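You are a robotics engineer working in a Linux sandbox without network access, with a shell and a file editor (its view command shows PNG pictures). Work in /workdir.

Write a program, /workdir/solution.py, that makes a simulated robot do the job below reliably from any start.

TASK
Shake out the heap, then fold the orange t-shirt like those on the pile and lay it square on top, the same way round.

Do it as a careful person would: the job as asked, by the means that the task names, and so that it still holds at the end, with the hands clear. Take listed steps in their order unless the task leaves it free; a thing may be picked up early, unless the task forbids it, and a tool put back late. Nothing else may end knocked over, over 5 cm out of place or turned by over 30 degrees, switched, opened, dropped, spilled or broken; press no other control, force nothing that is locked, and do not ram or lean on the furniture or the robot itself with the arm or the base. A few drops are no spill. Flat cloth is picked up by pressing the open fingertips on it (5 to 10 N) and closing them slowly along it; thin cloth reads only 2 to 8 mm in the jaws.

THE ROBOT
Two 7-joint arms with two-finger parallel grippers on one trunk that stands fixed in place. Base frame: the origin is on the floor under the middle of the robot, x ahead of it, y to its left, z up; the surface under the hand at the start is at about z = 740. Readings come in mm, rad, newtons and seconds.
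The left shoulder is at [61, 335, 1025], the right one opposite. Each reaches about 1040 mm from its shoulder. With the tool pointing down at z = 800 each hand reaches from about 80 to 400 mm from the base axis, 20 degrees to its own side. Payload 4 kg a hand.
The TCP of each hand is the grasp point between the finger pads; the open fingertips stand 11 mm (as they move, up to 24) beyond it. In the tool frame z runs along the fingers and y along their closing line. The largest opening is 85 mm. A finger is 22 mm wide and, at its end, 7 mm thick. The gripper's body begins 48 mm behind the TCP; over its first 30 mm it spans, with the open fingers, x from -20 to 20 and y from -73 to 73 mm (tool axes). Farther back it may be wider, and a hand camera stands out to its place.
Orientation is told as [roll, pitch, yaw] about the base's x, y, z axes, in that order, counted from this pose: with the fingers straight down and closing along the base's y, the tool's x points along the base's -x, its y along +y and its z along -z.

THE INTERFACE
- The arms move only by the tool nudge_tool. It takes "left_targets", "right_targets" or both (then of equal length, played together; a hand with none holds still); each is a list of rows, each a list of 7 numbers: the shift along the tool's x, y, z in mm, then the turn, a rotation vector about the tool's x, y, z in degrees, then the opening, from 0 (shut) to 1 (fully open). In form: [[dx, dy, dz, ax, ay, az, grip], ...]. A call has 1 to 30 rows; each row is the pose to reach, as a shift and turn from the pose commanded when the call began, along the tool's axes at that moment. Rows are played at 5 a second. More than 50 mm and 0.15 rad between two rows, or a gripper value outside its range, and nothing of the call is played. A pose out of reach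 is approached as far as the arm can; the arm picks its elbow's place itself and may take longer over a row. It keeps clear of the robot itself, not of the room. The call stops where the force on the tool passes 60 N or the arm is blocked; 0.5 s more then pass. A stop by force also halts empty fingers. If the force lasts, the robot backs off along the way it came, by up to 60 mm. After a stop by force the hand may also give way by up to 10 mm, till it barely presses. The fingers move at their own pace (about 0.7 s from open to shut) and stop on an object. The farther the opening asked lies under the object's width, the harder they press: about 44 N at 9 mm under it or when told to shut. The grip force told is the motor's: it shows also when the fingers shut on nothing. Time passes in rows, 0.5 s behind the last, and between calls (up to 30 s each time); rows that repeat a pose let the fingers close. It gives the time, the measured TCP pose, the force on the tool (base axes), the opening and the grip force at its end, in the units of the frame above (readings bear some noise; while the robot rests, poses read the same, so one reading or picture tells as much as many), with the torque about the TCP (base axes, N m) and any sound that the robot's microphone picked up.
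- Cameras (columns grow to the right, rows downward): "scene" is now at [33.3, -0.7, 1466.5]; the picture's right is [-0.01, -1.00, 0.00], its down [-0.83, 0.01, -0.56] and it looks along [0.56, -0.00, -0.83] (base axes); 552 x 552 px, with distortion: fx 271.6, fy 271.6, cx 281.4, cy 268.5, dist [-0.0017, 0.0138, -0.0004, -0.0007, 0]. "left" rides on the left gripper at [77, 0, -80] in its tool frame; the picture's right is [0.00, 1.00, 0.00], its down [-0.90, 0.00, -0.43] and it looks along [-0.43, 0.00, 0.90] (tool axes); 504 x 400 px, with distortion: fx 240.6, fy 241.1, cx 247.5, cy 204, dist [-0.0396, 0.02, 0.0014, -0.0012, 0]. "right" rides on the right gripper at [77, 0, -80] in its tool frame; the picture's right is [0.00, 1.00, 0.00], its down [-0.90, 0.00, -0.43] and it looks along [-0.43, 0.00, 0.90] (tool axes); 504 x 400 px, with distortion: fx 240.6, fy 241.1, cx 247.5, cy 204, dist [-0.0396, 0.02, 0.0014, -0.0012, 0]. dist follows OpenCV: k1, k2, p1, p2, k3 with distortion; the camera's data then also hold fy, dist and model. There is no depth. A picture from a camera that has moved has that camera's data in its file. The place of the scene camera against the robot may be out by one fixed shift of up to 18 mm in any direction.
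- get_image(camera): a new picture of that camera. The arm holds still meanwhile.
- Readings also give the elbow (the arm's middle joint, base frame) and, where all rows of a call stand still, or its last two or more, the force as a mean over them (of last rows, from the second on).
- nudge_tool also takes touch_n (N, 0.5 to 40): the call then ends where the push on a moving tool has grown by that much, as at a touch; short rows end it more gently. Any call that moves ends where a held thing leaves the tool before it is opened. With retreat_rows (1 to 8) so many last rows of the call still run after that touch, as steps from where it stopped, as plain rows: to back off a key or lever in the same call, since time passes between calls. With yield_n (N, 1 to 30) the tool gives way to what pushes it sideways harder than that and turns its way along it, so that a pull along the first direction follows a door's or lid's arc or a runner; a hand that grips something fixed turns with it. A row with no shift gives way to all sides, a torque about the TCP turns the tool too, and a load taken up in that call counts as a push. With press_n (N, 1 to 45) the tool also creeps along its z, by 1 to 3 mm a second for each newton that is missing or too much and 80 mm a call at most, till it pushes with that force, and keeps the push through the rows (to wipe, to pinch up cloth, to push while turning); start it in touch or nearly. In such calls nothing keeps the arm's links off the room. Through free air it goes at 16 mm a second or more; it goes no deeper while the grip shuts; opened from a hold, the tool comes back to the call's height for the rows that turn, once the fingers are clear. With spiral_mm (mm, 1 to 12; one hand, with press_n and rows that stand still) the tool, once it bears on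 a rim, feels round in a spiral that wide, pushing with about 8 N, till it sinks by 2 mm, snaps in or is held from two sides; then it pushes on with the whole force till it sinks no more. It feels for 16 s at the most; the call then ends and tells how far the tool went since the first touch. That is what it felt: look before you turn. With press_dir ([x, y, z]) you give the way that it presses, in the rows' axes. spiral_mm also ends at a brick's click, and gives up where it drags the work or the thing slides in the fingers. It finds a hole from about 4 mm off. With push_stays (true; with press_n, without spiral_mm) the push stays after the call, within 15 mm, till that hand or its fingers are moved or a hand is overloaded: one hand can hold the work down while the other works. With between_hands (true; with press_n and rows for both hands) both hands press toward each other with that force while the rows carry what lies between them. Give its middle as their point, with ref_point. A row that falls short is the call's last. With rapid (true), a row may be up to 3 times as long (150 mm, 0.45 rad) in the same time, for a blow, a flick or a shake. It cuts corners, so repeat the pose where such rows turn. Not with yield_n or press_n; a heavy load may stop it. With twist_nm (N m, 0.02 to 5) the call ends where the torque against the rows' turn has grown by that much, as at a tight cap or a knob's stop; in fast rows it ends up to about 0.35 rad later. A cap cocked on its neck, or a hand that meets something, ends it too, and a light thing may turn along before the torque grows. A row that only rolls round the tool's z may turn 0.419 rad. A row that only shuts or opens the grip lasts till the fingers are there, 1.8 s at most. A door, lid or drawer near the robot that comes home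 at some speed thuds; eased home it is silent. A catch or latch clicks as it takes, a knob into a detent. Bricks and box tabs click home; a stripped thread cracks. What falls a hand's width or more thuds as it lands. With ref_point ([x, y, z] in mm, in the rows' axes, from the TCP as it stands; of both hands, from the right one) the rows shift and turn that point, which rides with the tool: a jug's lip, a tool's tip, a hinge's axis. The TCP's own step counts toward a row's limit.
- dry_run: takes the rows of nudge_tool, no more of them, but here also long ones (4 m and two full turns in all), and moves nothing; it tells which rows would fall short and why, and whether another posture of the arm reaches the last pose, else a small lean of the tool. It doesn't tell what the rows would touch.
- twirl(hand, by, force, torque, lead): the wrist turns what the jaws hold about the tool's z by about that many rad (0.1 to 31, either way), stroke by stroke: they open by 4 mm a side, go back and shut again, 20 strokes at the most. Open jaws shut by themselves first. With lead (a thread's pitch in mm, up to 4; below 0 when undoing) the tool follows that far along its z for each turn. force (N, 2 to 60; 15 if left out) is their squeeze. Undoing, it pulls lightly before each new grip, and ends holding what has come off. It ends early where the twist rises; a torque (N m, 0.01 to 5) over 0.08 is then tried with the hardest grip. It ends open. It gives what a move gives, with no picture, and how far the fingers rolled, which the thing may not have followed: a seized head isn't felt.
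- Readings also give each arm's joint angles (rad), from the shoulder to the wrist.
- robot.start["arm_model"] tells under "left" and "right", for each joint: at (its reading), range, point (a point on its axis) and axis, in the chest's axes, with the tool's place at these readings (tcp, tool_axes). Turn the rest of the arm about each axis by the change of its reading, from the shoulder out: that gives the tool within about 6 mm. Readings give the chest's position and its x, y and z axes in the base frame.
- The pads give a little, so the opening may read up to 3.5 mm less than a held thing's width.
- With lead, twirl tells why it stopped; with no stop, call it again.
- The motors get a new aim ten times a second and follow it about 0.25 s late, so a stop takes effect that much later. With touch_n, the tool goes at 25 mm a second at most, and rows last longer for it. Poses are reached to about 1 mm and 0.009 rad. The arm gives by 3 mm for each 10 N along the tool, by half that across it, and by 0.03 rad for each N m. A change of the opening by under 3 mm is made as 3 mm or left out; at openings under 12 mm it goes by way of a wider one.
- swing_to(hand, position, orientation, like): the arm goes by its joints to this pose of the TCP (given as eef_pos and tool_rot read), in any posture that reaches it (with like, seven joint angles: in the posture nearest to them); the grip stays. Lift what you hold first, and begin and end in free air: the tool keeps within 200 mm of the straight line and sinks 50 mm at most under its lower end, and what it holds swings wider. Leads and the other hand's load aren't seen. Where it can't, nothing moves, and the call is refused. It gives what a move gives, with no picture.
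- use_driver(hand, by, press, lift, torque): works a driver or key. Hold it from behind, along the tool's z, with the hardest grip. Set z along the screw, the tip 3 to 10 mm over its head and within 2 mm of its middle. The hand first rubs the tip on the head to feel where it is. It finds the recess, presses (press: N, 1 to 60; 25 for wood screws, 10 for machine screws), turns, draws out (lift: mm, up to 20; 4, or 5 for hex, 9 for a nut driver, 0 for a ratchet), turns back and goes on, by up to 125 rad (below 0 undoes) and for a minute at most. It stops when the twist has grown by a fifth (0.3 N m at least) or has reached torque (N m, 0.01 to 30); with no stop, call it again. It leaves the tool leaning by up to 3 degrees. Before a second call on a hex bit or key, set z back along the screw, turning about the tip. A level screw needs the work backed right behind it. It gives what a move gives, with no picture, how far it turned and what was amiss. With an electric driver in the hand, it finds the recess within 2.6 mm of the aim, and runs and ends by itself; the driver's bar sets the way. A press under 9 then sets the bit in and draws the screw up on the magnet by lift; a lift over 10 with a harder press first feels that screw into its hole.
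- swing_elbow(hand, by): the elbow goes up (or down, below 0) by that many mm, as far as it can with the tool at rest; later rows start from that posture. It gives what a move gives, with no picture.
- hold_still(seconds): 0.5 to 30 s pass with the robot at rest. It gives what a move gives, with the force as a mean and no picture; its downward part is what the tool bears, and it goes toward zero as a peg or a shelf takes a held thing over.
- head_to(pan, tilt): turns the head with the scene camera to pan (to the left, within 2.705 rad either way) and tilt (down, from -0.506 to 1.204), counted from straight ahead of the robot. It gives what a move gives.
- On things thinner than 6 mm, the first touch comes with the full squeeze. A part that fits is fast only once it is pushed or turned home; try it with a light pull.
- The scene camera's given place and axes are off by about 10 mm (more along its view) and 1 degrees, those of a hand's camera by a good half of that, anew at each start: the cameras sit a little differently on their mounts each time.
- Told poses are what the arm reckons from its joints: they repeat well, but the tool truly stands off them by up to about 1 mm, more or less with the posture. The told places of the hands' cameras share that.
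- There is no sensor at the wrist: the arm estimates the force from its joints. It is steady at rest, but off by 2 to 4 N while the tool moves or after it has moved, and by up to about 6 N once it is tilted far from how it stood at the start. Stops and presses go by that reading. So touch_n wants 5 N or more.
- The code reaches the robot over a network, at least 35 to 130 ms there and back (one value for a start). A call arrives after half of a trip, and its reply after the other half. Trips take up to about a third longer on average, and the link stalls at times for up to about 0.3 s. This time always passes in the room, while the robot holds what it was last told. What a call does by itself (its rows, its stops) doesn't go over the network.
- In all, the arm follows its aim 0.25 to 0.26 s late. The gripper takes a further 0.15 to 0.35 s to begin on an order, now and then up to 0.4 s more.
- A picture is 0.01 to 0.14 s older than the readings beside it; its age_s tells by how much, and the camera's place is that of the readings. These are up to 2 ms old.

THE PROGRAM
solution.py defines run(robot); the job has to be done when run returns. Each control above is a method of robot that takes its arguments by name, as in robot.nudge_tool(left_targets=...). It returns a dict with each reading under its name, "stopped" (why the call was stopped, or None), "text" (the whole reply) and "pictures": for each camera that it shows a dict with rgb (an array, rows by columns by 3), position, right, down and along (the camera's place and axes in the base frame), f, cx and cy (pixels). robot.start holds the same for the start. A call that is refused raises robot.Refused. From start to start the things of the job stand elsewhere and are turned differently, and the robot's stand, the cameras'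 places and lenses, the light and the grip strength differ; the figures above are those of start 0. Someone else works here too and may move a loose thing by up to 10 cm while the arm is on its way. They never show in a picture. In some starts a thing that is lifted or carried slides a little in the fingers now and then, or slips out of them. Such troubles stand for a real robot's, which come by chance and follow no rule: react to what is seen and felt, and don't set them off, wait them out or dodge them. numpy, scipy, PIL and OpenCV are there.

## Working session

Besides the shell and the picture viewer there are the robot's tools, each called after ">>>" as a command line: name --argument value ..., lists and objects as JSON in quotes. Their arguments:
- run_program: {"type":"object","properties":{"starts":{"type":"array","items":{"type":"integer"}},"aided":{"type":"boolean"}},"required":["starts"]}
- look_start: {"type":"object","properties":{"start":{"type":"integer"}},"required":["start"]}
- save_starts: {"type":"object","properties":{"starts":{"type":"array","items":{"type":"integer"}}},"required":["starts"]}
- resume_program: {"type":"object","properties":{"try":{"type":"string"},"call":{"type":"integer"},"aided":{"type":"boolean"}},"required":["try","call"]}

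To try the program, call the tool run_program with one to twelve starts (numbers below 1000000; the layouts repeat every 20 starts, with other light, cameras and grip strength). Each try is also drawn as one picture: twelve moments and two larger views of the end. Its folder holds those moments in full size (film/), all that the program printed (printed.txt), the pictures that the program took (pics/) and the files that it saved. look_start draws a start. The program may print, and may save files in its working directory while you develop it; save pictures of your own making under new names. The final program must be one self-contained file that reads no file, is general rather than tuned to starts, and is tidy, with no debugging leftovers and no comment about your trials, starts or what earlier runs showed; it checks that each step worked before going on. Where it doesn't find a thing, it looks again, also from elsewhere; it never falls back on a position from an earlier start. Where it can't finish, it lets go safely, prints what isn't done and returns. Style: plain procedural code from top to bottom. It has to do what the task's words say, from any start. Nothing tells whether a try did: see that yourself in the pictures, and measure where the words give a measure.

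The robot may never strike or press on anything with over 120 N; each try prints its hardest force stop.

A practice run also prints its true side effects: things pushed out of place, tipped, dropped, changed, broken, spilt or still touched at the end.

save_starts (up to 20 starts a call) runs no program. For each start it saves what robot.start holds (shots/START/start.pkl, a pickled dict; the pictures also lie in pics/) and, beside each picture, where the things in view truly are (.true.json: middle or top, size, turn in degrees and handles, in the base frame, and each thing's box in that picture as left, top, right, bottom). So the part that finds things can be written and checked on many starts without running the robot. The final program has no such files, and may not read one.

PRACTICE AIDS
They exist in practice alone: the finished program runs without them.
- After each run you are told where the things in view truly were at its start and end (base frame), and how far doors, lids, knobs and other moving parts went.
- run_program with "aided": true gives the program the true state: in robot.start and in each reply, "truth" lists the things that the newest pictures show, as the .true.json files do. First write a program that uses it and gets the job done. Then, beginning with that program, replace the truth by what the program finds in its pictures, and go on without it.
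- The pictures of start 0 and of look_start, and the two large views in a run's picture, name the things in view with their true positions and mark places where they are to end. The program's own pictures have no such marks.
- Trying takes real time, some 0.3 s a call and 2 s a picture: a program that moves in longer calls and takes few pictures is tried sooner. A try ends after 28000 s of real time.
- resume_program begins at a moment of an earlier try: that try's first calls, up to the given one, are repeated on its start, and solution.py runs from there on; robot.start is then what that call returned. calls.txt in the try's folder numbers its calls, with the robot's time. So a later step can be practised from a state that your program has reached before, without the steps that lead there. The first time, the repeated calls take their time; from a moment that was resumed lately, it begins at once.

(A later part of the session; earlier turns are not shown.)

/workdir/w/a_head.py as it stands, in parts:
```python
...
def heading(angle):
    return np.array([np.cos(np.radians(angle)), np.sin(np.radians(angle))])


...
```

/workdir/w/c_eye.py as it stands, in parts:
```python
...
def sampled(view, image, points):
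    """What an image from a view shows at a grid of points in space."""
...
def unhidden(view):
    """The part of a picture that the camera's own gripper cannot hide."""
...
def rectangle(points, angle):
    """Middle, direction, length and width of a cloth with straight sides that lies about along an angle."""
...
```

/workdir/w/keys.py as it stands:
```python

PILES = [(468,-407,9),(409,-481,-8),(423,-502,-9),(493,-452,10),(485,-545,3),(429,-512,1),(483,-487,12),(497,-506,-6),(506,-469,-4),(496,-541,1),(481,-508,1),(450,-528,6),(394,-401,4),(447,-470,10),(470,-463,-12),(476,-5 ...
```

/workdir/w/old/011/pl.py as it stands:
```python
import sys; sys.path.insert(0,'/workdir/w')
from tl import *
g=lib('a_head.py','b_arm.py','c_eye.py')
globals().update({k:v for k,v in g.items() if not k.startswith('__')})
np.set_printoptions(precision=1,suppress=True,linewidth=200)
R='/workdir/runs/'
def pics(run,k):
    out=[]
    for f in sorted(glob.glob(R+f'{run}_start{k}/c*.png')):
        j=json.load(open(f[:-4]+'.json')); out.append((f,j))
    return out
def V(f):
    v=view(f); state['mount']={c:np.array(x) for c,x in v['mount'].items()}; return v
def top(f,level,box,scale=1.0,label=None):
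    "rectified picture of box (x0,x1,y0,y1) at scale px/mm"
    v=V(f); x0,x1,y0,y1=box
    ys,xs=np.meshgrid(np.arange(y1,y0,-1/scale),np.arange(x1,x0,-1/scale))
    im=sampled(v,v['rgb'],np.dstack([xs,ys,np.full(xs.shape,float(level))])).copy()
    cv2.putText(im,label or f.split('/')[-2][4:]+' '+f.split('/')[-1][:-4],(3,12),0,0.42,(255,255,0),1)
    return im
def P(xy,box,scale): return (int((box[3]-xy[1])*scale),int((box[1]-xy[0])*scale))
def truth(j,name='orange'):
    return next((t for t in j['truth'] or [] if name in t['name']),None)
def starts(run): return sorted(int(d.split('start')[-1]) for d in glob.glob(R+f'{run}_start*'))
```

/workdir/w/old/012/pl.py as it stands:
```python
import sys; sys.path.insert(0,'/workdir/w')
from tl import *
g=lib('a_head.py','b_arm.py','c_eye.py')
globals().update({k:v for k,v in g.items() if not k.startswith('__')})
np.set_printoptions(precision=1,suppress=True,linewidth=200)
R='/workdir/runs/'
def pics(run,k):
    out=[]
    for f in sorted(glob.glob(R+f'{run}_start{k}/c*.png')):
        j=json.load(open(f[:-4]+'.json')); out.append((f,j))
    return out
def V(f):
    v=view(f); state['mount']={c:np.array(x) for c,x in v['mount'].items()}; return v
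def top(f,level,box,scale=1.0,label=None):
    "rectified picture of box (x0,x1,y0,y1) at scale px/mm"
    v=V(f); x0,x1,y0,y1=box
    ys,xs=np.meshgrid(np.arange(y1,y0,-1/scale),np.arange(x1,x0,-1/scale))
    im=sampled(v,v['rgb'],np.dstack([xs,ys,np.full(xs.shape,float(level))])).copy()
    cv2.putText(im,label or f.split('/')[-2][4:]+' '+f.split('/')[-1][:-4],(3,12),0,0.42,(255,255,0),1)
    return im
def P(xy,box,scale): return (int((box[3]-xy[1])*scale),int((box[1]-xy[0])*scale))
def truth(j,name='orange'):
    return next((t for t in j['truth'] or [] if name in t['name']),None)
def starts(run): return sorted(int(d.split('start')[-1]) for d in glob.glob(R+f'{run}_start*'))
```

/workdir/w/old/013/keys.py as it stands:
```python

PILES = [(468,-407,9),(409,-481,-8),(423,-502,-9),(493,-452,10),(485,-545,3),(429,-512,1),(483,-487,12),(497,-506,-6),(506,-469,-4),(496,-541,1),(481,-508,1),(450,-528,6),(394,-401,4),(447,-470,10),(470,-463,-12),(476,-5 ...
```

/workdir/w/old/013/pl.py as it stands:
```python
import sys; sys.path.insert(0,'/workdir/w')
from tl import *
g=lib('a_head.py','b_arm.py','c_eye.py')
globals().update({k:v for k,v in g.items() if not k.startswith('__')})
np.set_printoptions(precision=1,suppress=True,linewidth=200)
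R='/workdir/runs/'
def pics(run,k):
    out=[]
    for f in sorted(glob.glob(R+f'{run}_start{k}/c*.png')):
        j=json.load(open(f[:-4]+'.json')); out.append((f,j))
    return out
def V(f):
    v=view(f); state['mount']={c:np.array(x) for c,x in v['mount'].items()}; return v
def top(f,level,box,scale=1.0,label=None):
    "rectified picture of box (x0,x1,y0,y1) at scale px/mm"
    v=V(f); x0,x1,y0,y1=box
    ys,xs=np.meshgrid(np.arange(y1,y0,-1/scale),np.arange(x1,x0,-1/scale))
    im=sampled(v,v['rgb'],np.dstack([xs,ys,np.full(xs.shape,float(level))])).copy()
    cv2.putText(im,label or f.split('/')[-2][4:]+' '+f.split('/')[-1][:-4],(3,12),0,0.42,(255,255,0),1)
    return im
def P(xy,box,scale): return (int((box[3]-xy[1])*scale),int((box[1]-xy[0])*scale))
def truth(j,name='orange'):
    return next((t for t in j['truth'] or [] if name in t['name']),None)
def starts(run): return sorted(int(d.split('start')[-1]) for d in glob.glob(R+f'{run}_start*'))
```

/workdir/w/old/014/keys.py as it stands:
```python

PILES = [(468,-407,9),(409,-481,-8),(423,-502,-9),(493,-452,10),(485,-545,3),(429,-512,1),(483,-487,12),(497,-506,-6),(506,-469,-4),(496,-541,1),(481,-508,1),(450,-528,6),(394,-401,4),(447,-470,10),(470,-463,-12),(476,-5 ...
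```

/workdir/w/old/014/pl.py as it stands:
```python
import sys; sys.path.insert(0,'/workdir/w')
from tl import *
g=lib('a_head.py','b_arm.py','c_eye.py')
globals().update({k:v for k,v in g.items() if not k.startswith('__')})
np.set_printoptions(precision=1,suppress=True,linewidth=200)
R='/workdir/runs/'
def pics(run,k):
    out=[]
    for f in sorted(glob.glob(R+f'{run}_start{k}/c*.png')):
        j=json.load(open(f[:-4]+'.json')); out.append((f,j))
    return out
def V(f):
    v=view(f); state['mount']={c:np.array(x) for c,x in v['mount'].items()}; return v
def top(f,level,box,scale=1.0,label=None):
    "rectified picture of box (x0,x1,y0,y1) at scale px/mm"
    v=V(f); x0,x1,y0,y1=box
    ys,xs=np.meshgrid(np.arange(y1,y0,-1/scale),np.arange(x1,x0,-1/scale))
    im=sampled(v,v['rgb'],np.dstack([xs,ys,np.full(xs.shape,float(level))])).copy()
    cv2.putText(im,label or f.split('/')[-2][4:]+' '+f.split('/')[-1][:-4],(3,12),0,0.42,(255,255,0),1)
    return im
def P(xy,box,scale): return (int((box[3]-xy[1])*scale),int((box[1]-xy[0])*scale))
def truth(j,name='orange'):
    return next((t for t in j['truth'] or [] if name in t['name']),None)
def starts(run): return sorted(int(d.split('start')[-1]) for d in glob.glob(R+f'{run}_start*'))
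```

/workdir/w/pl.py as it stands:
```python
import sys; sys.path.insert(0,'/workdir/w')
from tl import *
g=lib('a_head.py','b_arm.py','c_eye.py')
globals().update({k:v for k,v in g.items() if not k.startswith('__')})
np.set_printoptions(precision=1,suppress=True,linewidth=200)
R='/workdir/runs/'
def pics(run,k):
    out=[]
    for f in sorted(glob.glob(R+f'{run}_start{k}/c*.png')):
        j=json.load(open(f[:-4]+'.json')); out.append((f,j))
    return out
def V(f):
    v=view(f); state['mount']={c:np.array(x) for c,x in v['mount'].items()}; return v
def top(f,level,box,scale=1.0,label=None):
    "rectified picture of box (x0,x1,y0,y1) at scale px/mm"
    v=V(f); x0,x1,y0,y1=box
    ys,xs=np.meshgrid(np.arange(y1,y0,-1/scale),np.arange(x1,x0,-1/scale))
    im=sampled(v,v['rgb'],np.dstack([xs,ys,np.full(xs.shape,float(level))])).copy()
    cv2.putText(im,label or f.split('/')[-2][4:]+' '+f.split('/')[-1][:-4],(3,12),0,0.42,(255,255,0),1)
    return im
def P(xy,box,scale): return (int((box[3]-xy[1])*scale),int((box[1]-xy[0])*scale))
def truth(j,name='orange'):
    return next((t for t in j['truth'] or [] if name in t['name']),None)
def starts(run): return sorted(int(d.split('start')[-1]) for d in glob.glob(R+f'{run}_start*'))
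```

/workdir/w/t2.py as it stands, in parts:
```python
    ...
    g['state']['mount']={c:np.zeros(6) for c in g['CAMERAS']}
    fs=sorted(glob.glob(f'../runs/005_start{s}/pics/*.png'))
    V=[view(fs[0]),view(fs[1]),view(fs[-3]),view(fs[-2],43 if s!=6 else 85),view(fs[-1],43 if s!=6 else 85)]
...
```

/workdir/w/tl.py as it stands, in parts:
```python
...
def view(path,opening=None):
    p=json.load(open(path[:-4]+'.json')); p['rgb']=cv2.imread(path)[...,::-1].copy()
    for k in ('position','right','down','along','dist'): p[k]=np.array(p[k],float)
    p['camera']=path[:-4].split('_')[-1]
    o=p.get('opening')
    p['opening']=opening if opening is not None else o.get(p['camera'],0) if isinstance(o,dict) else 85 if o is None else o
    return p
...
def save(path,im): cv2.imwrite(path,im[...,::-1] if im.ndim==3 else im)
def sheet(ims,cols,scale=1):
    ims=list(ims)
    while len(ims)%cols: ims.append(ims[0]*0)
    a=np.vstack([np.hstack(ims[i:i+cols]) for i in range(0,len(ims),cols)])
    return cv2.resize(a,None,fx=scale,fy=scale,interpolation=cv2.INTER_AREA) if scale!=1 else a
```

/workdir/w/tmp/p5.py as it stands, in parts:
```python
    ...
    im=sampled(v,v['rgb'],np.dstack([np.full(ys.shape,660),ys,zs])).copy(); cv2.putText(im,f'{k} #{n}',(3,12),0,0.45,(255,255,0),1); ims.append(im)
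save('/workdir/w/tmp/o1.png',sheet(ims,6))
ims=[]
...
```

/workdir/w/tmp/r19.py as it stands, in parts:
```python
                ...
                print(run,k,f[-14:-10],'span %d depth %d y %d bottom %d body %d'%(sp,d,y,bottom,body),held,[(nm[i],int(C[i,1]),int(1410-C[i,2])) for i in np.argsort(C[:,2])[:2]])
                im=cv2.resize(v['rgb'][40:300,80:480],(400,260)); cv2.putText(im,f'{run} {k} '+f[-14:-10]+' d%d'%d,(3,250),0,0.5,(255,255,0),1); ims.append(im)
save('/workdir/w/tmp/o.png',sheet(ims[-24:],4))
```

View /workdir/w/tmp/o.png

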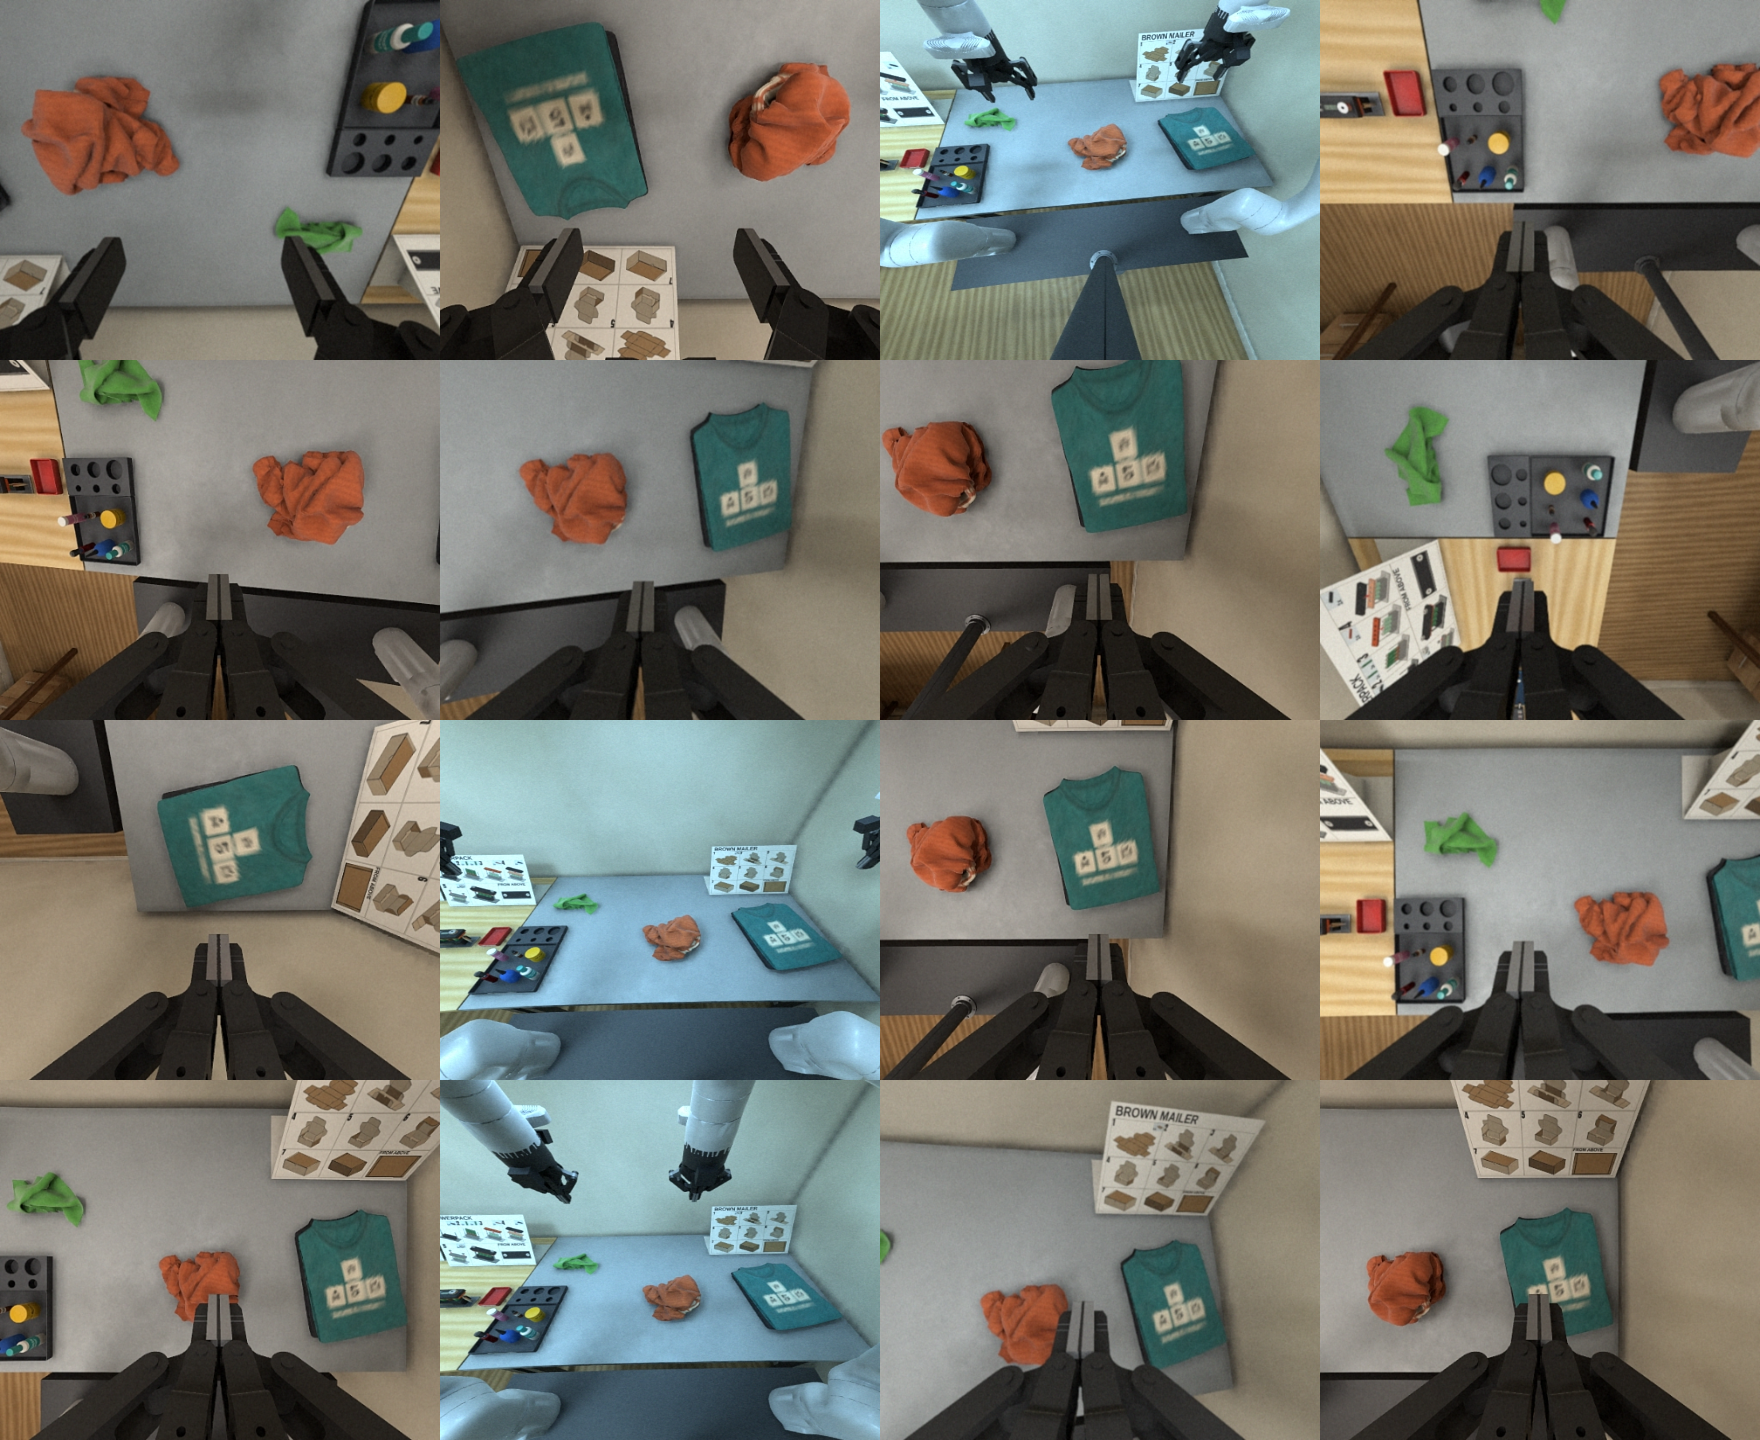

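```bash
cd /workdir/w; cat > tmp/c1.py <<'E'
import sys; sys.path.insert(0,'/workdir/w')
from pl import *
import re
def table_col(v):
    ys,xs=np.meshgrid(np.arange(-200,300,10.),np.arange(280,850,10.))
    P=np.dstack([xs,ys,np.full(xs.shape,740.)])
    im=sampled(v,v['rgb'],P); ok=sampled(v,unhidden(v),P)>0
    return np.median(im[ok],axis=0)
for d in sorted(glob.glob(R+'01[0-5]_start*')):
    fs=sorted(glob.glob(d+'/pics/*.png'))
    if len(fs)<14: continue
    out=d.split('/')[-1]
    for c in ('left','right','scene'):
        F=[f for f in fs if c in f]
        # first survey picture
        i=[n for n,f in enumerate(fs) if 'scene' in f][2]
        f=fs[i-2+('left','right','scene').index(c)]
        if c not in f: continue
        v=view(f,0); t=table_col(v)
        rgb=v['rgb'].astype(float); hsv=cv2.cvtColor(v['rgb'],cv2.COLOR_RGB2HSV)
        ys,xs=np.meshgrid(np.arange(-200,150,2.),np.arange(300,620,2.)); P=np.dstack([xs,ys,np.full(xs.shape,780.)])
        im=sampled(v,v['rgb'],P); m=(im[...,0]>1.25*im[...,1].astype(float))&(im[...,0]>60)
        h=cv2.cvtColor(im,cv2.COLOR_RGB2HSV)[m]
        b=np.uint8(np.clip(im*(t.mean()/t),0,255)); hb=cv2.cvtColor(b,cv2.COLOR_RGB2HSV)[m]
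        out+=f" |{c[0]} tbl{t.astype(int).tolist()} H{np.median(h[:,0]):.0f} S{np.percentile(h[:,1],10):.0f}/{np.median(h[:,1]):.0f} -> H{np.median(hb[:,0]):.0f} S{np.percentile(hb[:,1],10):.0f}/{np.median(hb[:,1]):.0f}"
    print(out)
E
python3 tmp/c1.py
```

```text
010_start0 |l tbl[144, 136, 125] H8 S156/179 -> H8 S142/168 |r tbl[148, 140, 126] H8 S148/183 -> H8 S130/171 |s tbl[128, 119, 104] H9 S152/187 -> H8 S128/171
010_start12 |l tbl[153, 145, 132] H9 S154/178 -> H8 S139/166 |r tbl[160, 155, 142] H9 S134/177 -> H8 S119/167 |s tbl[139, 133, 121] H9 S142/179 -> H8 S126/168
010_start13 |l tbl[202, 187, 174] H8 S149/177 -> H8 S132/165 |r tbl[182, 176, 168] H8 S139/174 -> H8 S130/167 |s tbl[158, 155, 147] H8 S149/175 -> H8 S141/170
010_start14 |l tbl[146, 142, 142] H7 S136/169 -> H8 S133/167 |r tbl[159, 161, 164] H8 S129/163 -> H8 S133/166 |s tbl[124, 123, 123] H8 S134/171 -> H8 S133/171
010_start15 |l tbl[120, 120, 118] H8 S147/169 -> H8 S146/168 |r tbl[107, 110, 106] H9 S143/173 -> H8 S143/173 |s tbl[112, 111, 107] H8 S140/173 -> H8 S135/170
010_start16 |l tbl[156, 152, 147] H8 S138/171 -> H8 S131/167 |r tbl[171, 158, 144] H8 S146/183 -> H8 S126/170 |s tbl[140, 131, 119] H8 S156/182 -> H8 S139/170
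010_start17 |l tbl[138, 134, 122] H9 S153/178 -> H8 S140/169 |r tbl[142, 139, 128] H9 S146/178 -> H8 S134/170 |s tbl[118, 108, 96] H8 S142/187 -> H8 S117/172
010_start18 |l tbl[160, 149, 140] H8 S144/177 -> H8 S129/167 |r tbl[168, 164, 156] H8 S143/174 -> H8 S135/168 |s tbl[137, 138, 134] H8 S138/170 -> H8 S136/169
010_start19 |l tbl[119, 115, 108] H8 S154/178 -> H8 S145/171 |r tbl[162, 153, 139] H8 S148/180 -> H8 S130/168 |s tbl[129, 124, 118] H8 S133/174 -> H8 S122/167
010_start4 |l tbl[151, 148, 150] H8 S127/166 -> H8 S127/166 |r tbl[156, 164, 170] H8 S122/157 -> H8 S134/166 |s tbl[136, 134, 131] H8 S143/172 -> H8 S140/169
010_start8 |l tbl[152, 149, 147] H8 S144/169 -> H8 S141/167 |r tbl[165, 156, 146] H8 S148/178 -> H8 S134/168 |s tbl[140, 133, 126] H8 S138/176 -> H8 S126/167
010_start9 |l tbl[152, 143, 129] H8 S151/179 -> H8 S132/166 |r tbl[149, 145, 134] H8 S147/178 -> H8 S135/170 |s tbl[123, 118, 102] H9 S144/184 -> H8 S122/170
011_start1 |l tbl[135, 125, 112] H8 S155/182 -> H8 S135/168 |r tbl[146, 139, 126] H8 S145/181 -> H8 S128/169 |s tbl[117, 114, 107] H8 S137/175 -> H8 S126/169
011_start10 |l tbl[174, 162, 148] H8 S157/178 -> H8 S140/165 |r tbl[135, 133, 125] H8 S144/177 -> H8 S136/171 |s tbl[134, 128, 116] H8 S141/179 -> H8 S124/168
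011_start11 |l tbl[148, 143, 138] H8 S145/171 -> H8 S138/166 |r tbl[142, 136, 132] H8 S143/176 -> H8 S135/170 |s tbl[127, 126, 119] H8 S135/173 -> H8 S128/168
011_start12 |l tbl[153, 145, 132] H9 S155/178 -> H8 S139/166 |r tbl[160, 155, 142] H9 S133/177 -> H8 S118/167 |s tbl[139, 133, 121] H9 S142/179 -> H8 S126/168
011_start15 |l tbl[112, 111, 110] H8 S148/170 -> H8 S146/169 |r tbl[121, 124, 120] H8 S141/171 -> H8 S141/171 |s tbl[111, 111, 106] H8 S140/173 -> H8 S135/170
011_start17 |l tbl[128, 124, 113] H9 S154/179 -> H8 S141/170 |r tbl[142, 139, 128] H9 S145/178 -> H8 S133/170 |s tbl[118, 108, 96] H8 S142/187 -> H8 S117/173
011_start2 |l tbl[168, 161, 154] H8 S147/171 -> H8 S138/164 |r tbl[188, 187, 184] H8 S136/166 -> H8 S134/165 |s tbl[169, 164, 156] H8 S131/170 -> H8 S121/164
011_start3 |l tbl[124, 122, 116] H8 S153/174 -> H8 S146/169 |r tbl[113, 114, 104] H9 S151/179 -> H8 S142/173 |s tbl[105, 102, 96] H8 S143/177 -> H8 S133/172
011_start4 |l tbl[152, 150, 152] H8 S127/166 -> H8 S128/167 |r tbl[161, 169, 175] H8 S122/157 -> H8 S133/165 |s tbl[136, 134, 131] H8 S144/172 -> H8 S140/170
011_start5 |l tbl[140, 138, 141] H8 S134/163 -> H8 S135/164 |r tbl[157, 161, 164] H8 S134/163 -> H8 S140/167 |s tbl[126, 128, 130] H8 S125/164 -> H8 S129/167
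011_start6 |l tbl[157, 145, 137] H8 S155/178 -> H8 S141/168 |r tbl[146, 148, 143] H8 S136/169 -> H8 S134/168 |s tbl[122, 119, 111] H8 S137/177 -> H8 S126/171
011_start7 |l tbl[153, 141, 131] H8 S144/179 -> H8 S126/166 |r tbl[154, 160, 156] H9 S134/167 -> H8 S135/168 |s tbl[137, 135, 127] H8 S145/173 -> H8 S137/168
012_start20 |l tbl[143, 140, 132] H8 S152/174 -> H8 S144/167 |r tbl[127, 125, 120] H8 S147/176 -> H8 S141/172 |s tbl[108, 98, 90] H8 S142/187 -> H8 S120/174
012_start23 |l tbl[124, 119, 109] H9 S155/179 -> H8 S142/169 |r tbl[129, 121, 110] H8 S154/184 -> H8 S137/173 |s tbl[125, 118, 107] H9 S141/180 -> H8 S122/168
012_start26 |l tbl[144, 138, 129] H8 S154/177 -> H8 S143/169 |r tbl[170, 163, 152] H8 S143/176 -> H8 S130/167 |s tbl[126, 123, 115] H8 S142/176 -> H8 S132/169
012_start28 |l tbl[136, 130, 123] H8 S151/176 -> H8 S141/168 |r tbl[145, 141, 133] H8 S144/175 -> H8 S135/169 |s tbl[120, 111, 105] H8 S133/180 -> H8 S116/170
012_start29 |l tbl[145, 137, 124] H8 S159/181 -> H8 S144/169 |r tbl[158, 148, 131] H8 S141/183 -> H8 S118/168 |s tbl[120, 118, 108] H9 S140/178 -> H8 S128/170
012_start30 |l tbl[182, 176, 173] H8 S144/168 -> H8 S139/164 |r tbl[189, 189, 185] H8 S137/166 -> H8 S135/164 |s tbl[183, 175, 167] H8 S135/172 -> H8 S124/165
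012_start33 |l tbl[146, 140, 128] H9 S143/177 -> H8 S128/167 |r tbl[154, 148, 135] H9 S142/180 -> H8 S126/170 |s tbl[136, 130, 119] H9 S144/179 -> H8 S129/168
012_start34 |l tbl[142, 131, 123] H8 S143/179 -> H8 S126/167 |r tbl[136, 125, 116] H8 S142/184 -> H8 S123/172 |s tbl[120, 115, 108] H8 S146/179 -> H8 S135/171
012_start36 |l tbl[150, 140, 133] H8 S139/177 -> H8 S125/168 |r tbl[159, 151, 139] H8 S140/179 -> H8 S124/169 |s tbl[125, 120, 114] H8 S151/178 -> H8 S141/171
012_start37 |l tbl[127, 122, 119] H8 S145/172 -> H8 S139/167 |r tbl[142, 132, 123] H8 S137/180 -> H8 S119/169 |s tbl[113, 111, 117] H7 S124/163 -> H8 S129/167
012_start38 |l tbl[165, 159, 148] H9 S143/174 -> H8 S131/166 |r tbl[184, 184, 172] H9 S138/172 -> H8 S130/166 |s tbl[167, 159, 147] H8 S148/178 -> H8 S134/168
012_start39 |l tbl[160, 158, 153] H8 S144/169 -> H8 S139/165 |r tbl[152, 156, 155] H8 S131/164 -> H8 S134/167 |s tbl[152, 147, 137] H8 S129/174 -> H8 S116/165
013_start40 |l tbl[182, 175, 171] H8 S147/168 -> H8 S140/164 |r tbl[180, 172, 161] H8 S132/175 -> H8 S118/166 |s tbl[144, 142, 139] H8 S128/168 -> H8 S124/166
013_start41 |l tbl[163, 157, 146] H9 S148/174 -> H8 S136/165 |r tbl[165, 164, 155] H8 S144/174 -> H8 S138/169 |s tbl[141, 136, 124] H9 S130/177 -> H8 S114/166
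013_start42 |l tbl[148, 140, 128] H8 S156/177 -> H8 S141/166 |r tbl[133, 128, 118] H8 S152/180 -> H8 S139/171 |s tbl[123, 117, 105] H9 S142/182 -> H8 S123/170
013_start44 |l tbl[136, 119, 107] H8 S139/186 -> H8 S109/169 |r tbl[139, 127, 113] H8 S155/188 -> H8 S132/173 |s tbl[109, 97, 87] H8 S149/189 -> H8 S123/173
013_start45 |l tbl[149, 138, 128] H8 S154/179 -> H8 S138/167 |r tbl[175, 155, 143] H7 S140/183 -> H8 S116/168 |s tbl[134, 124, 122] H7 S129/175 -> H8 S117/168
013_start47 |l tbl[132, 120, 112] H8 S144/183 -> H8 S125/171 |r tbl[143, 136, 125] H8 S143/181 -> H8 S127/171 |s tbl[118, 114, 106] H8 S151/180 -> H8 S140/172
013_start49 |l tbl[149, 145, 137] H8 S153/174 -> H8 S144/168 |r tbl[151, 153, 148] H9 S140/170 -> H8 S138/169 |s tbl[146, 141, 131] H8 S142/175 -> H8 S129/167
013_start51 |l tbl[155, 149, 143] H8 S148/172 -> H8 S140/166 |r tbl[163, 159, 150] H8 S143/174 -> H8 S133/167 |s tbl[126, 119, 111] H8 S140/179 -> H8 S125/170
013_start52 |l tbl[143, 142, 139] H8 S146/169 -> H8 S143/168 |r tbl[161, 161, 157] H8 S133/168 -> H8 S131/167 |s tbl[135, 133, 130] H8 S140/171 -> H8 S136/169
013_start55 |l tbl[162, 157, 156] H8 S145/169 -> H8 S141/166 |r tbl[175, 177, 177] H8 S125/162 -> H8 S127/165 |s tbl[137, 132, 134] H7 S133/169 -> H8 S130/167
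013_start57 |l tbl[152, 142, 133] H8 S155/179 -> H8 S141/169 |r tbl[156, 153, 148] H8 S146/173 -> H8 S141/169 |s tbl[130, 128, 124] H8 S140/173 -> H8 S135/169
013_start59 |l tbl[133, 121, 115] H7 S154/179 -> H8 S138/168 |r tbl[131, 130, 131] H7 S135/169 -> H8 S136/170 |s tbl[128, 121, 120] H7 S122/171 -> H8 S114/165
014_start63 |l tbl[147, 141, 127] H8 S157/180 -> H8 S142/169 |r tbl[154, 146, 132] H8 S142/179 -> H8 S124/167 |s tbl[142, 135, 120] H9 S141/181 -> H8 S121/168
014_start64 |l tbl[151, 139, 125] H8 S148/183 -> H8 S127/168 |r tbl[149, 140, 127] H8 S155/184 -> H8 S139/172 |s tbl[116, 110, 100] H8 S154/185 -> H8 S139/175
014_start65 |l tbl[136, 130, 122] H8 S144/176 -> H8 S133/168 |r tbl[134, 136, 131] H8 S134/171 -> H8 S131/170 |s tbl[135, 123, 112] H8 S138/183 -> H8 S114/169
014_start66 |l tbl[173, 165, 153] H8 S148/175 -> H8 S135/165 |r tbl[167, 161, 153] H8 S136/175 -> H8 S126/168 |s tbl[158, 148, 134] H8 S131/179 -> H8 S110/166
014_start67 |l tbl[120, 117, 109] H8 S140/176 -> H8 S129/169 |r tbl[122, 127, 121] H9 S136/170 -> H8 S135/171 |s tbl[123, 121, 115] H8 S147/175 -> H8 S140/170
014_start68 |l tbl[127, 126, 129] H8 S137/163 -> H8 S139/165 |r tbl[132, 134, 138] H8 S129/163 -> H8 S135/168 |s tbl[123, 122, 124] H8 S128/166 -> H8 S130/168
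014_start70 |l tbl[143, 136, 125] H8 S157/180 -> H8 S143/170 |r tbl[130, 124, 114] H8 S153/183 -> H8 S139/174 |s tbl[121, 111, 102] H8 S143/184 -> H8 S123/172
014_start72 |l tbl[144, 135, 128] H8 S147/176 -> H8 S133/166 |r tbl[113, 110, 105] H8 S147/178 -> H8 S139/173 |s tbl[111, 95, 86] H8 S129/190 -> H8 S92/172
014_start73 |l tbl[157, 149, 140] H8 S143/177 -> H8 S130/168 |r tbl[172, 172, 166] H8 S144/171 -> H8 S140/168 |s tbl[147, 144, 138] H8 S147/173 -> H8 S140/169
014_start74 |l tbl[138, 133, 125] H8 S145/176 -> H8 S134/169 |r tbl[162, 141, 124] H8 S143/190 -> H8 S109/171 |s tbl[113, 106, 99] H8 S152/183 -> H8 S138/174
014_start76 |l tbl[145, 151, 153] H8 S130/161 -> H8 S138/167 |r tbl[157, 159, 157] H8 S139/168 -> H8 S139/168 |s tbl[142, 144, 142] H8 S137/168 -> H8 S137/168
014_start78 |l tbl[142, 129, 114] H8 S147/185 -> H8 S121/168 |r tbl[140, 139, 134] H8 S141/174 -> H8 S136/171 |s tbl[117, 111, 104] H8 S156/182 -> H8 S145/174
015_start80 |l tbl[121, 113, 100] H8 S158/185 -> H8 S138/171 |r tbl[126, 128, 117] H9 S149/176 -> H8 S141/171 |s tbl[123, 115, 102] H9 S144/184 -> H8 S121/170
015_start81 |l tbl[121, 107, 97] H8 S162/186 -> H8 S140/170 |r tbl[137, 131, 119] H8 S149/181 -> H8 S134/171 |s tbl[112, 100, 91] H8 S139/187 -> H8 S112/172
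015_start82 |l tbl[130, 119, 115] H7 S140/178 -> H8 S126/169 |r tbl[137, 136, 135] H8 S138/169 -> H8 S136/168 |s tbl[114, 112, 111] H8 S135/171 -> H8 S133/170
015_start83 |l tbl[123, 115, 104] H8 S159/181 -> H8 S143/169 |r tbl[127, 128, 122] H8 S138/173 -> H8 S133/169 |s tbl[127, 117, 106] H8 S131/181 -> H8 S107/167
015_start84 |l tbl[154, 141, 126] H8 S142/182 -> H8 S118/167 |r tbl[135, 125, 110] H8 S148/189 -> H8 S124/174 |s tbl[121, 117, 110] H8 S149/179 -> H8 S139/172
015_start85 |l tbl[143, 127, 116] H8 S151/184 -> H8 S127/168 |r tbl[158, 146, 134] H8 S131/181 -> H8 S109/168 |s tbl[124, 116, 107] H8 S138/182 -> H8 S120/171
015_start86 |l tbl[154, 153, 151] H8 S143/167 -> H8 S142/166 |r tbl[151, 146, 140] H8 S147/175 -> H8 S138/169 |s tbl[131, 172, 197] H9 S92/118 -> H8 S147/164
015_start87 |l tbl[140, 137, 134] H8 S138/171 -> H8 S133/168 |r tbl[157, 149, 146] H7 S131/174 -> H8 S123/169 |s tbl[126, 124, 126] H7 S142/170 -> H8 S143/171
015_start88 |l tbl[129, 122, 117] H8 S154/177 -> H8 S144/170 |r tbl[160, 154, 148] H8 S140/174 -> H8 S131/167 |s tbl[153, 146, 139] H8 S132/173 -> H8 S121/165
015_start89 |l tbl[171, 157, 146] H8 S153/179 -> H8 S136/167 |r tbl[137, 133, 124] H8 S149/179 -> H8 S138/172 |s tbl[130, 132, 129] H8 S132/168 -> H8 S132/168
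015_start90 |l tbl[131, 118, 110] H8 S158/183 -> H8 S140/169 |r tbl[148, 144, 136] H8 S137/175 -> H8 S127/168 |s tbl[120, 107, 97] H8 S130/185 -> H8 S101/169
015_start91 |l tbl[142, 134, 123] H8 S155/179 -> H8 S141/167 |r tbl[160, 153, 143] H8 S145/179 -> H8 S133/170 |s tbl[118, 113, 107] H8 S126/177 -> H8 S113/169
```

```bash
cd /workdir/w; cat > tmp/u1.py <<'E'
# final piles of unaided runs, rectified about the true pile
import sys; sys.path.insert(0,'/workdir/w')
from pl import *
from keys import PILES
run=sys.argv[1]; ks=[int(k) for k in sys.argv[2:]] or starts(run)
ims=[]
for k in ks:
    fs=sorted(glob.glob(R+f'{run}_start{k}/pics/*_right.png'))
    v=view(fs[-1],0); x,y,a=PILES[k%20]
    ac,al=np.meshgrid(np.arange(215,-215,-1.),np.arange(255,-255,-1.))
    P=np.dstack([x+al*heading(a)[0]+ac*heading(a+90)[0], y+al*heading(a)[1]+ac*heading(a+90)[1], np.full(al.shape,799.)])
    im=sampled(v,v['rgb'],P).copy()
    cv2.rectangle(im,(215-143,255-186),(215+143,255+186),(255,255,0),1)
    cv2.putText(im,f'{run} {k}',(3,14),0,0.5,(255,255,0),1); ims.append(im)
save('tmp/o1.png',sheet(ims,4))
E
python3 tmp/u1.py 015
```

```text
(no output)
```

View /workdir/w/tmp/o1.png

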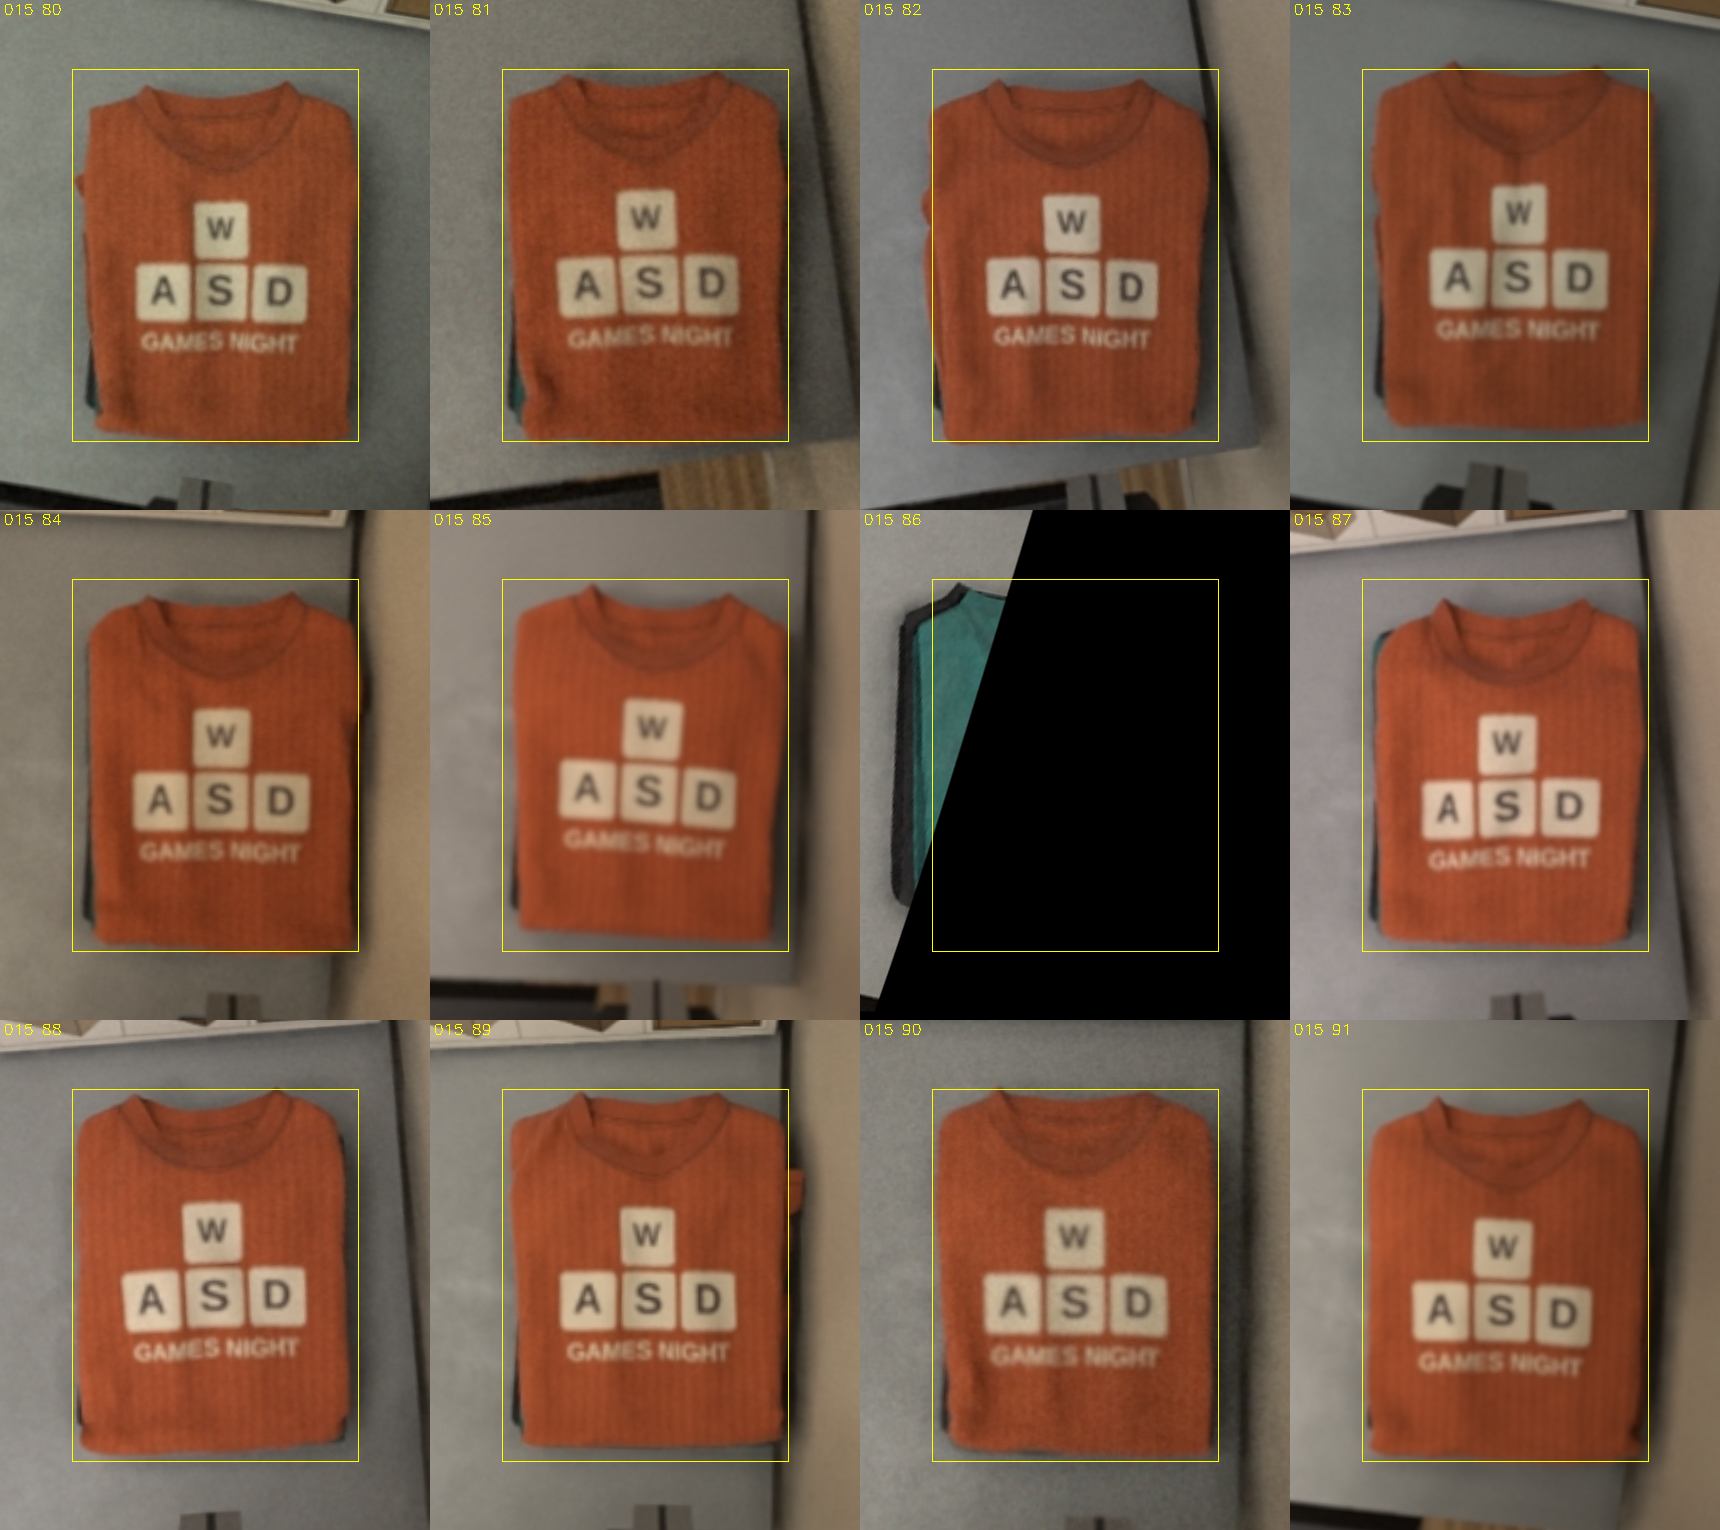

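>>> save_starts --starts '[200,201,202,203,204,205,206,207,208,209,210,211,212,213,214,215,216,217,218,219]'

```text
shots/200: start.pkl, pics/000_scene.true.json, pics/000_right.true.json, pics/000_left.true.json
shots/201: start.pkl, pics/000_scene.true.json, pics/000_right.true.json, pics/000_left.true.json
shots/202: start.pkl, pics/000_scene.true.json, pics/000_right.true.json, pics/000_left.true.json
shots/203: start.pkl, pics/000_scene.true.json, pics/000_right.true.json, pics/000_left.true.json
shots/204: start.pkl, pics/000_scene.true.json, pics/000_right.true.json, pics/000_left.true.json
shots/205: start.pkl, pics/000_scene.true.json, pics/000_right.true.json, pics/000_left.true.json
shots/206: start.pkl, pics/000_scene.true.json, pics/000_right.true.json, pics/000_left.true.json
shots/207: start.pkl, pics/000_scene.true.json, pics/000_right.true.json, pics/000_left.true.json
shots/208: start.pkl, pics/000_scene.true.json, pics/000_right.true.json, pics/000_left.true.json
shots/209: start.pkl, pics/000_scene.true.json, pics/000_right.true.json, pics/000_left.true.json
shots/210: start.pkl, pics/000_scene.true.json, pics/000_right.true.json, pics/000_left.true.json
shots/211: start.pkl, pics/000_scene.true.json, pics/000_right.true.json, pics/000_left.true.json
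shots/212: start.pkl, pics/000_scene.true.json, pics/000_right.true.json, pics/000_left.true.json
shots/213: start.pkl, pics/000_scene.true.json, pics/000_right.true.json, pics/000_left.true.json
shots/214: start.pkl, pics/000_scene.true.json, pics/000_right.true.json, pics/000_left.true.json
shots/215: start.pkl, pics/000_scene.true.json, pics/000_right.true.json, pics/000_left.true.json
shots/216: start.pkl, pics/000_scene.true.json, pics/000_right.true.json, pics/000_left.true.json
shots/217: start.pkl, pics/000_scene.true.json, pics/000_right.true.json, pics/000_left.true.json
shots/218: start.pkl, pics/000_scene.true.json, pics/000_right.true.json, pics/000_left.true.json
shots/219: start.pkl, pics/000_scene.true.json, pics/000_right.true.json, pics/000_left.true.json
```

```bash
cd /workdir/w; ls ../shots | tr '\n' ' '; echo; head -12 ../runs/015_start85/calls.txt | cut -c1-250; grep -n -i "stop" ../runs/015_start85/calls.txt | head | cut -c1-300; cat ../runs/015_start85/pics/024_scene.json | head -c 600
```

```text
0 1 10 11 12 13 14 15 16 17 18 19 2 200 201 202 203 204 205 206 207 208 209 210 211 212 213 214 215 216 217 218 219 3 4 5 6 7 8 9 
1 1.2 s head_to
2 8.5 s swing_to
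3 16.4 s swing_to
4 19.0 s nudge_tool
5 19.1 s get_image
6 19.1 s get_image
7 22.2 s nudge_tool
8 22.2 s get_image
9 22.3 s get_image
10 26.8 s nudge_tool
11 26.9 s get_image
12 26.9 s get_imagecat: ../runs/015_start85/pics/024_scene.json: No such file or directory
```

```bash
cd /workdir/w; cat > tmp/c2.py <<'E'
import sys; sys.path.insert(0,'/workdir/w')
from pl import *
ims=[]
for k in range(200,220):
    for c in ('left','right','scene'):
        im=cv2.resize(cv2.imread(f'/workdir/shots/{k}/pics/000_{c}.png')[...,::-1],(150,125),interpolation=cv2.INTER_AREA).copy(); cv2.putText(im,str(k),(2,10),0,0.35,(255,255,0),1); ims.append(im)
save('tmp/o.png',sheet(ims,12))
E
python3 tmp/c2.py
cat > tmp/u2.py <<'E'
# all pictures of an unaided run between two indices
import sys; sys.path.insert(0,'/workdir/w')
from pl import *
run,k,a,b=sys.argv[1],*map(int,sys.argv[2:5]); cams=sys.argv[5].split(',') if len(sys.argv)>5 else ('left','right','scene')
fs=[f for f in sorted(glob.glob(R+f'{run}_start{k}/pics/*.png'),key=lambda f:int(f.split('/')[-1].split('_')[0])) if a<=int(f.split('/')[-1].split('_')[0])<=b and f[:-4].split('_')[-1] in cams]
T={int(l.split()[0]):l.split()[1] for l in open(R+f'{run}_start{k}/calls.txt')}
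ims=[]
for f in fs:
    im=cv2.imread(f)[...,::-1]
    if 'scene' in f: im=im[60:460,24:528]
    im=cv2.resize(im,(302,240),interpolation=cv2.INTER_AREA).copy(); cv2.putText(im,f.split('/')[-1][:-4],(2,12),0,0.45,(255,255,0),1); ims.append(im)
print(len(ims)); save(sys.argv[6] if len(sys.argv)>6 else 'tmp/o.png',sheet(ims,6))
E
python3 tmp/u2.py 015 83 18 185 right,scene tmp/o1.png; cat ../runs/015_start83/pics/000_scene.json; ls ../runs/015_start83/pics | grep png | tr '\n' ' '
```

```text
34
{"position": [18.2, -26.2, 1456.9], "right": [-0.333, -0.9429, 0.0], "down": [-0.8378, 0.2959, -0.4588], "along": [0.4326, -0.1528, -0.8885], "f": 230.8, "cx": 281.4, "cy": 268.5, "fy": 230.8, "dist": [-0.0017, 0.0138, -0.0004, -0.0007, 0], "model": "radial", "age_s": 0.052}000_left.png 000_right.png 000_scene.png 007_left.png 008_right.png 011_left.png 012_right.png 014_left.png 015_right.png 016_scene.png 019_right.png 023_left.png 024_right.png 025_scene.png 034_scene.png 036_right.png 045_scene.png 050_right.png 059_scene.png 067_left.png 068_right.png 069_scene.png 078_scene.png 085_left.png 086_right.png 087_scene.png 099_scene.png 101_scene.png 103_scene.png 108_left.png 109_right.png 110_scene.png 122_scene.png 124_scene.png 126_scene.png 132_left.png 133_right.png 134_scene.png 140_left.png 141_right.png 143_left.png 144_right.png 146_left.png 147_right.png 153_left.png 154_right.png 155_scene.png 157_right.png 169_right.png 171_left.png 172_right.png 173_scene.png 175_right.png 183_scene.png 185_left.png 193_scene.png 197_right.png 205_scene.png 209_left.png 217_scene.png 223_left.png 224_right.png 225_scene.png 232_scene.png 238_left.png 239_right.png 240_scene.png 252_scene.png 256_left.png 257_right.png 258_scene.png 268_scene.png 272_left.png 273_right.png 274_scene.png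 279_left.png 280_right.png 282_left.png 283_right.png 285_left.png 286_right.png 291_left.png 292_right.png 293_scene.png 295_right.png 306_right.png 
```

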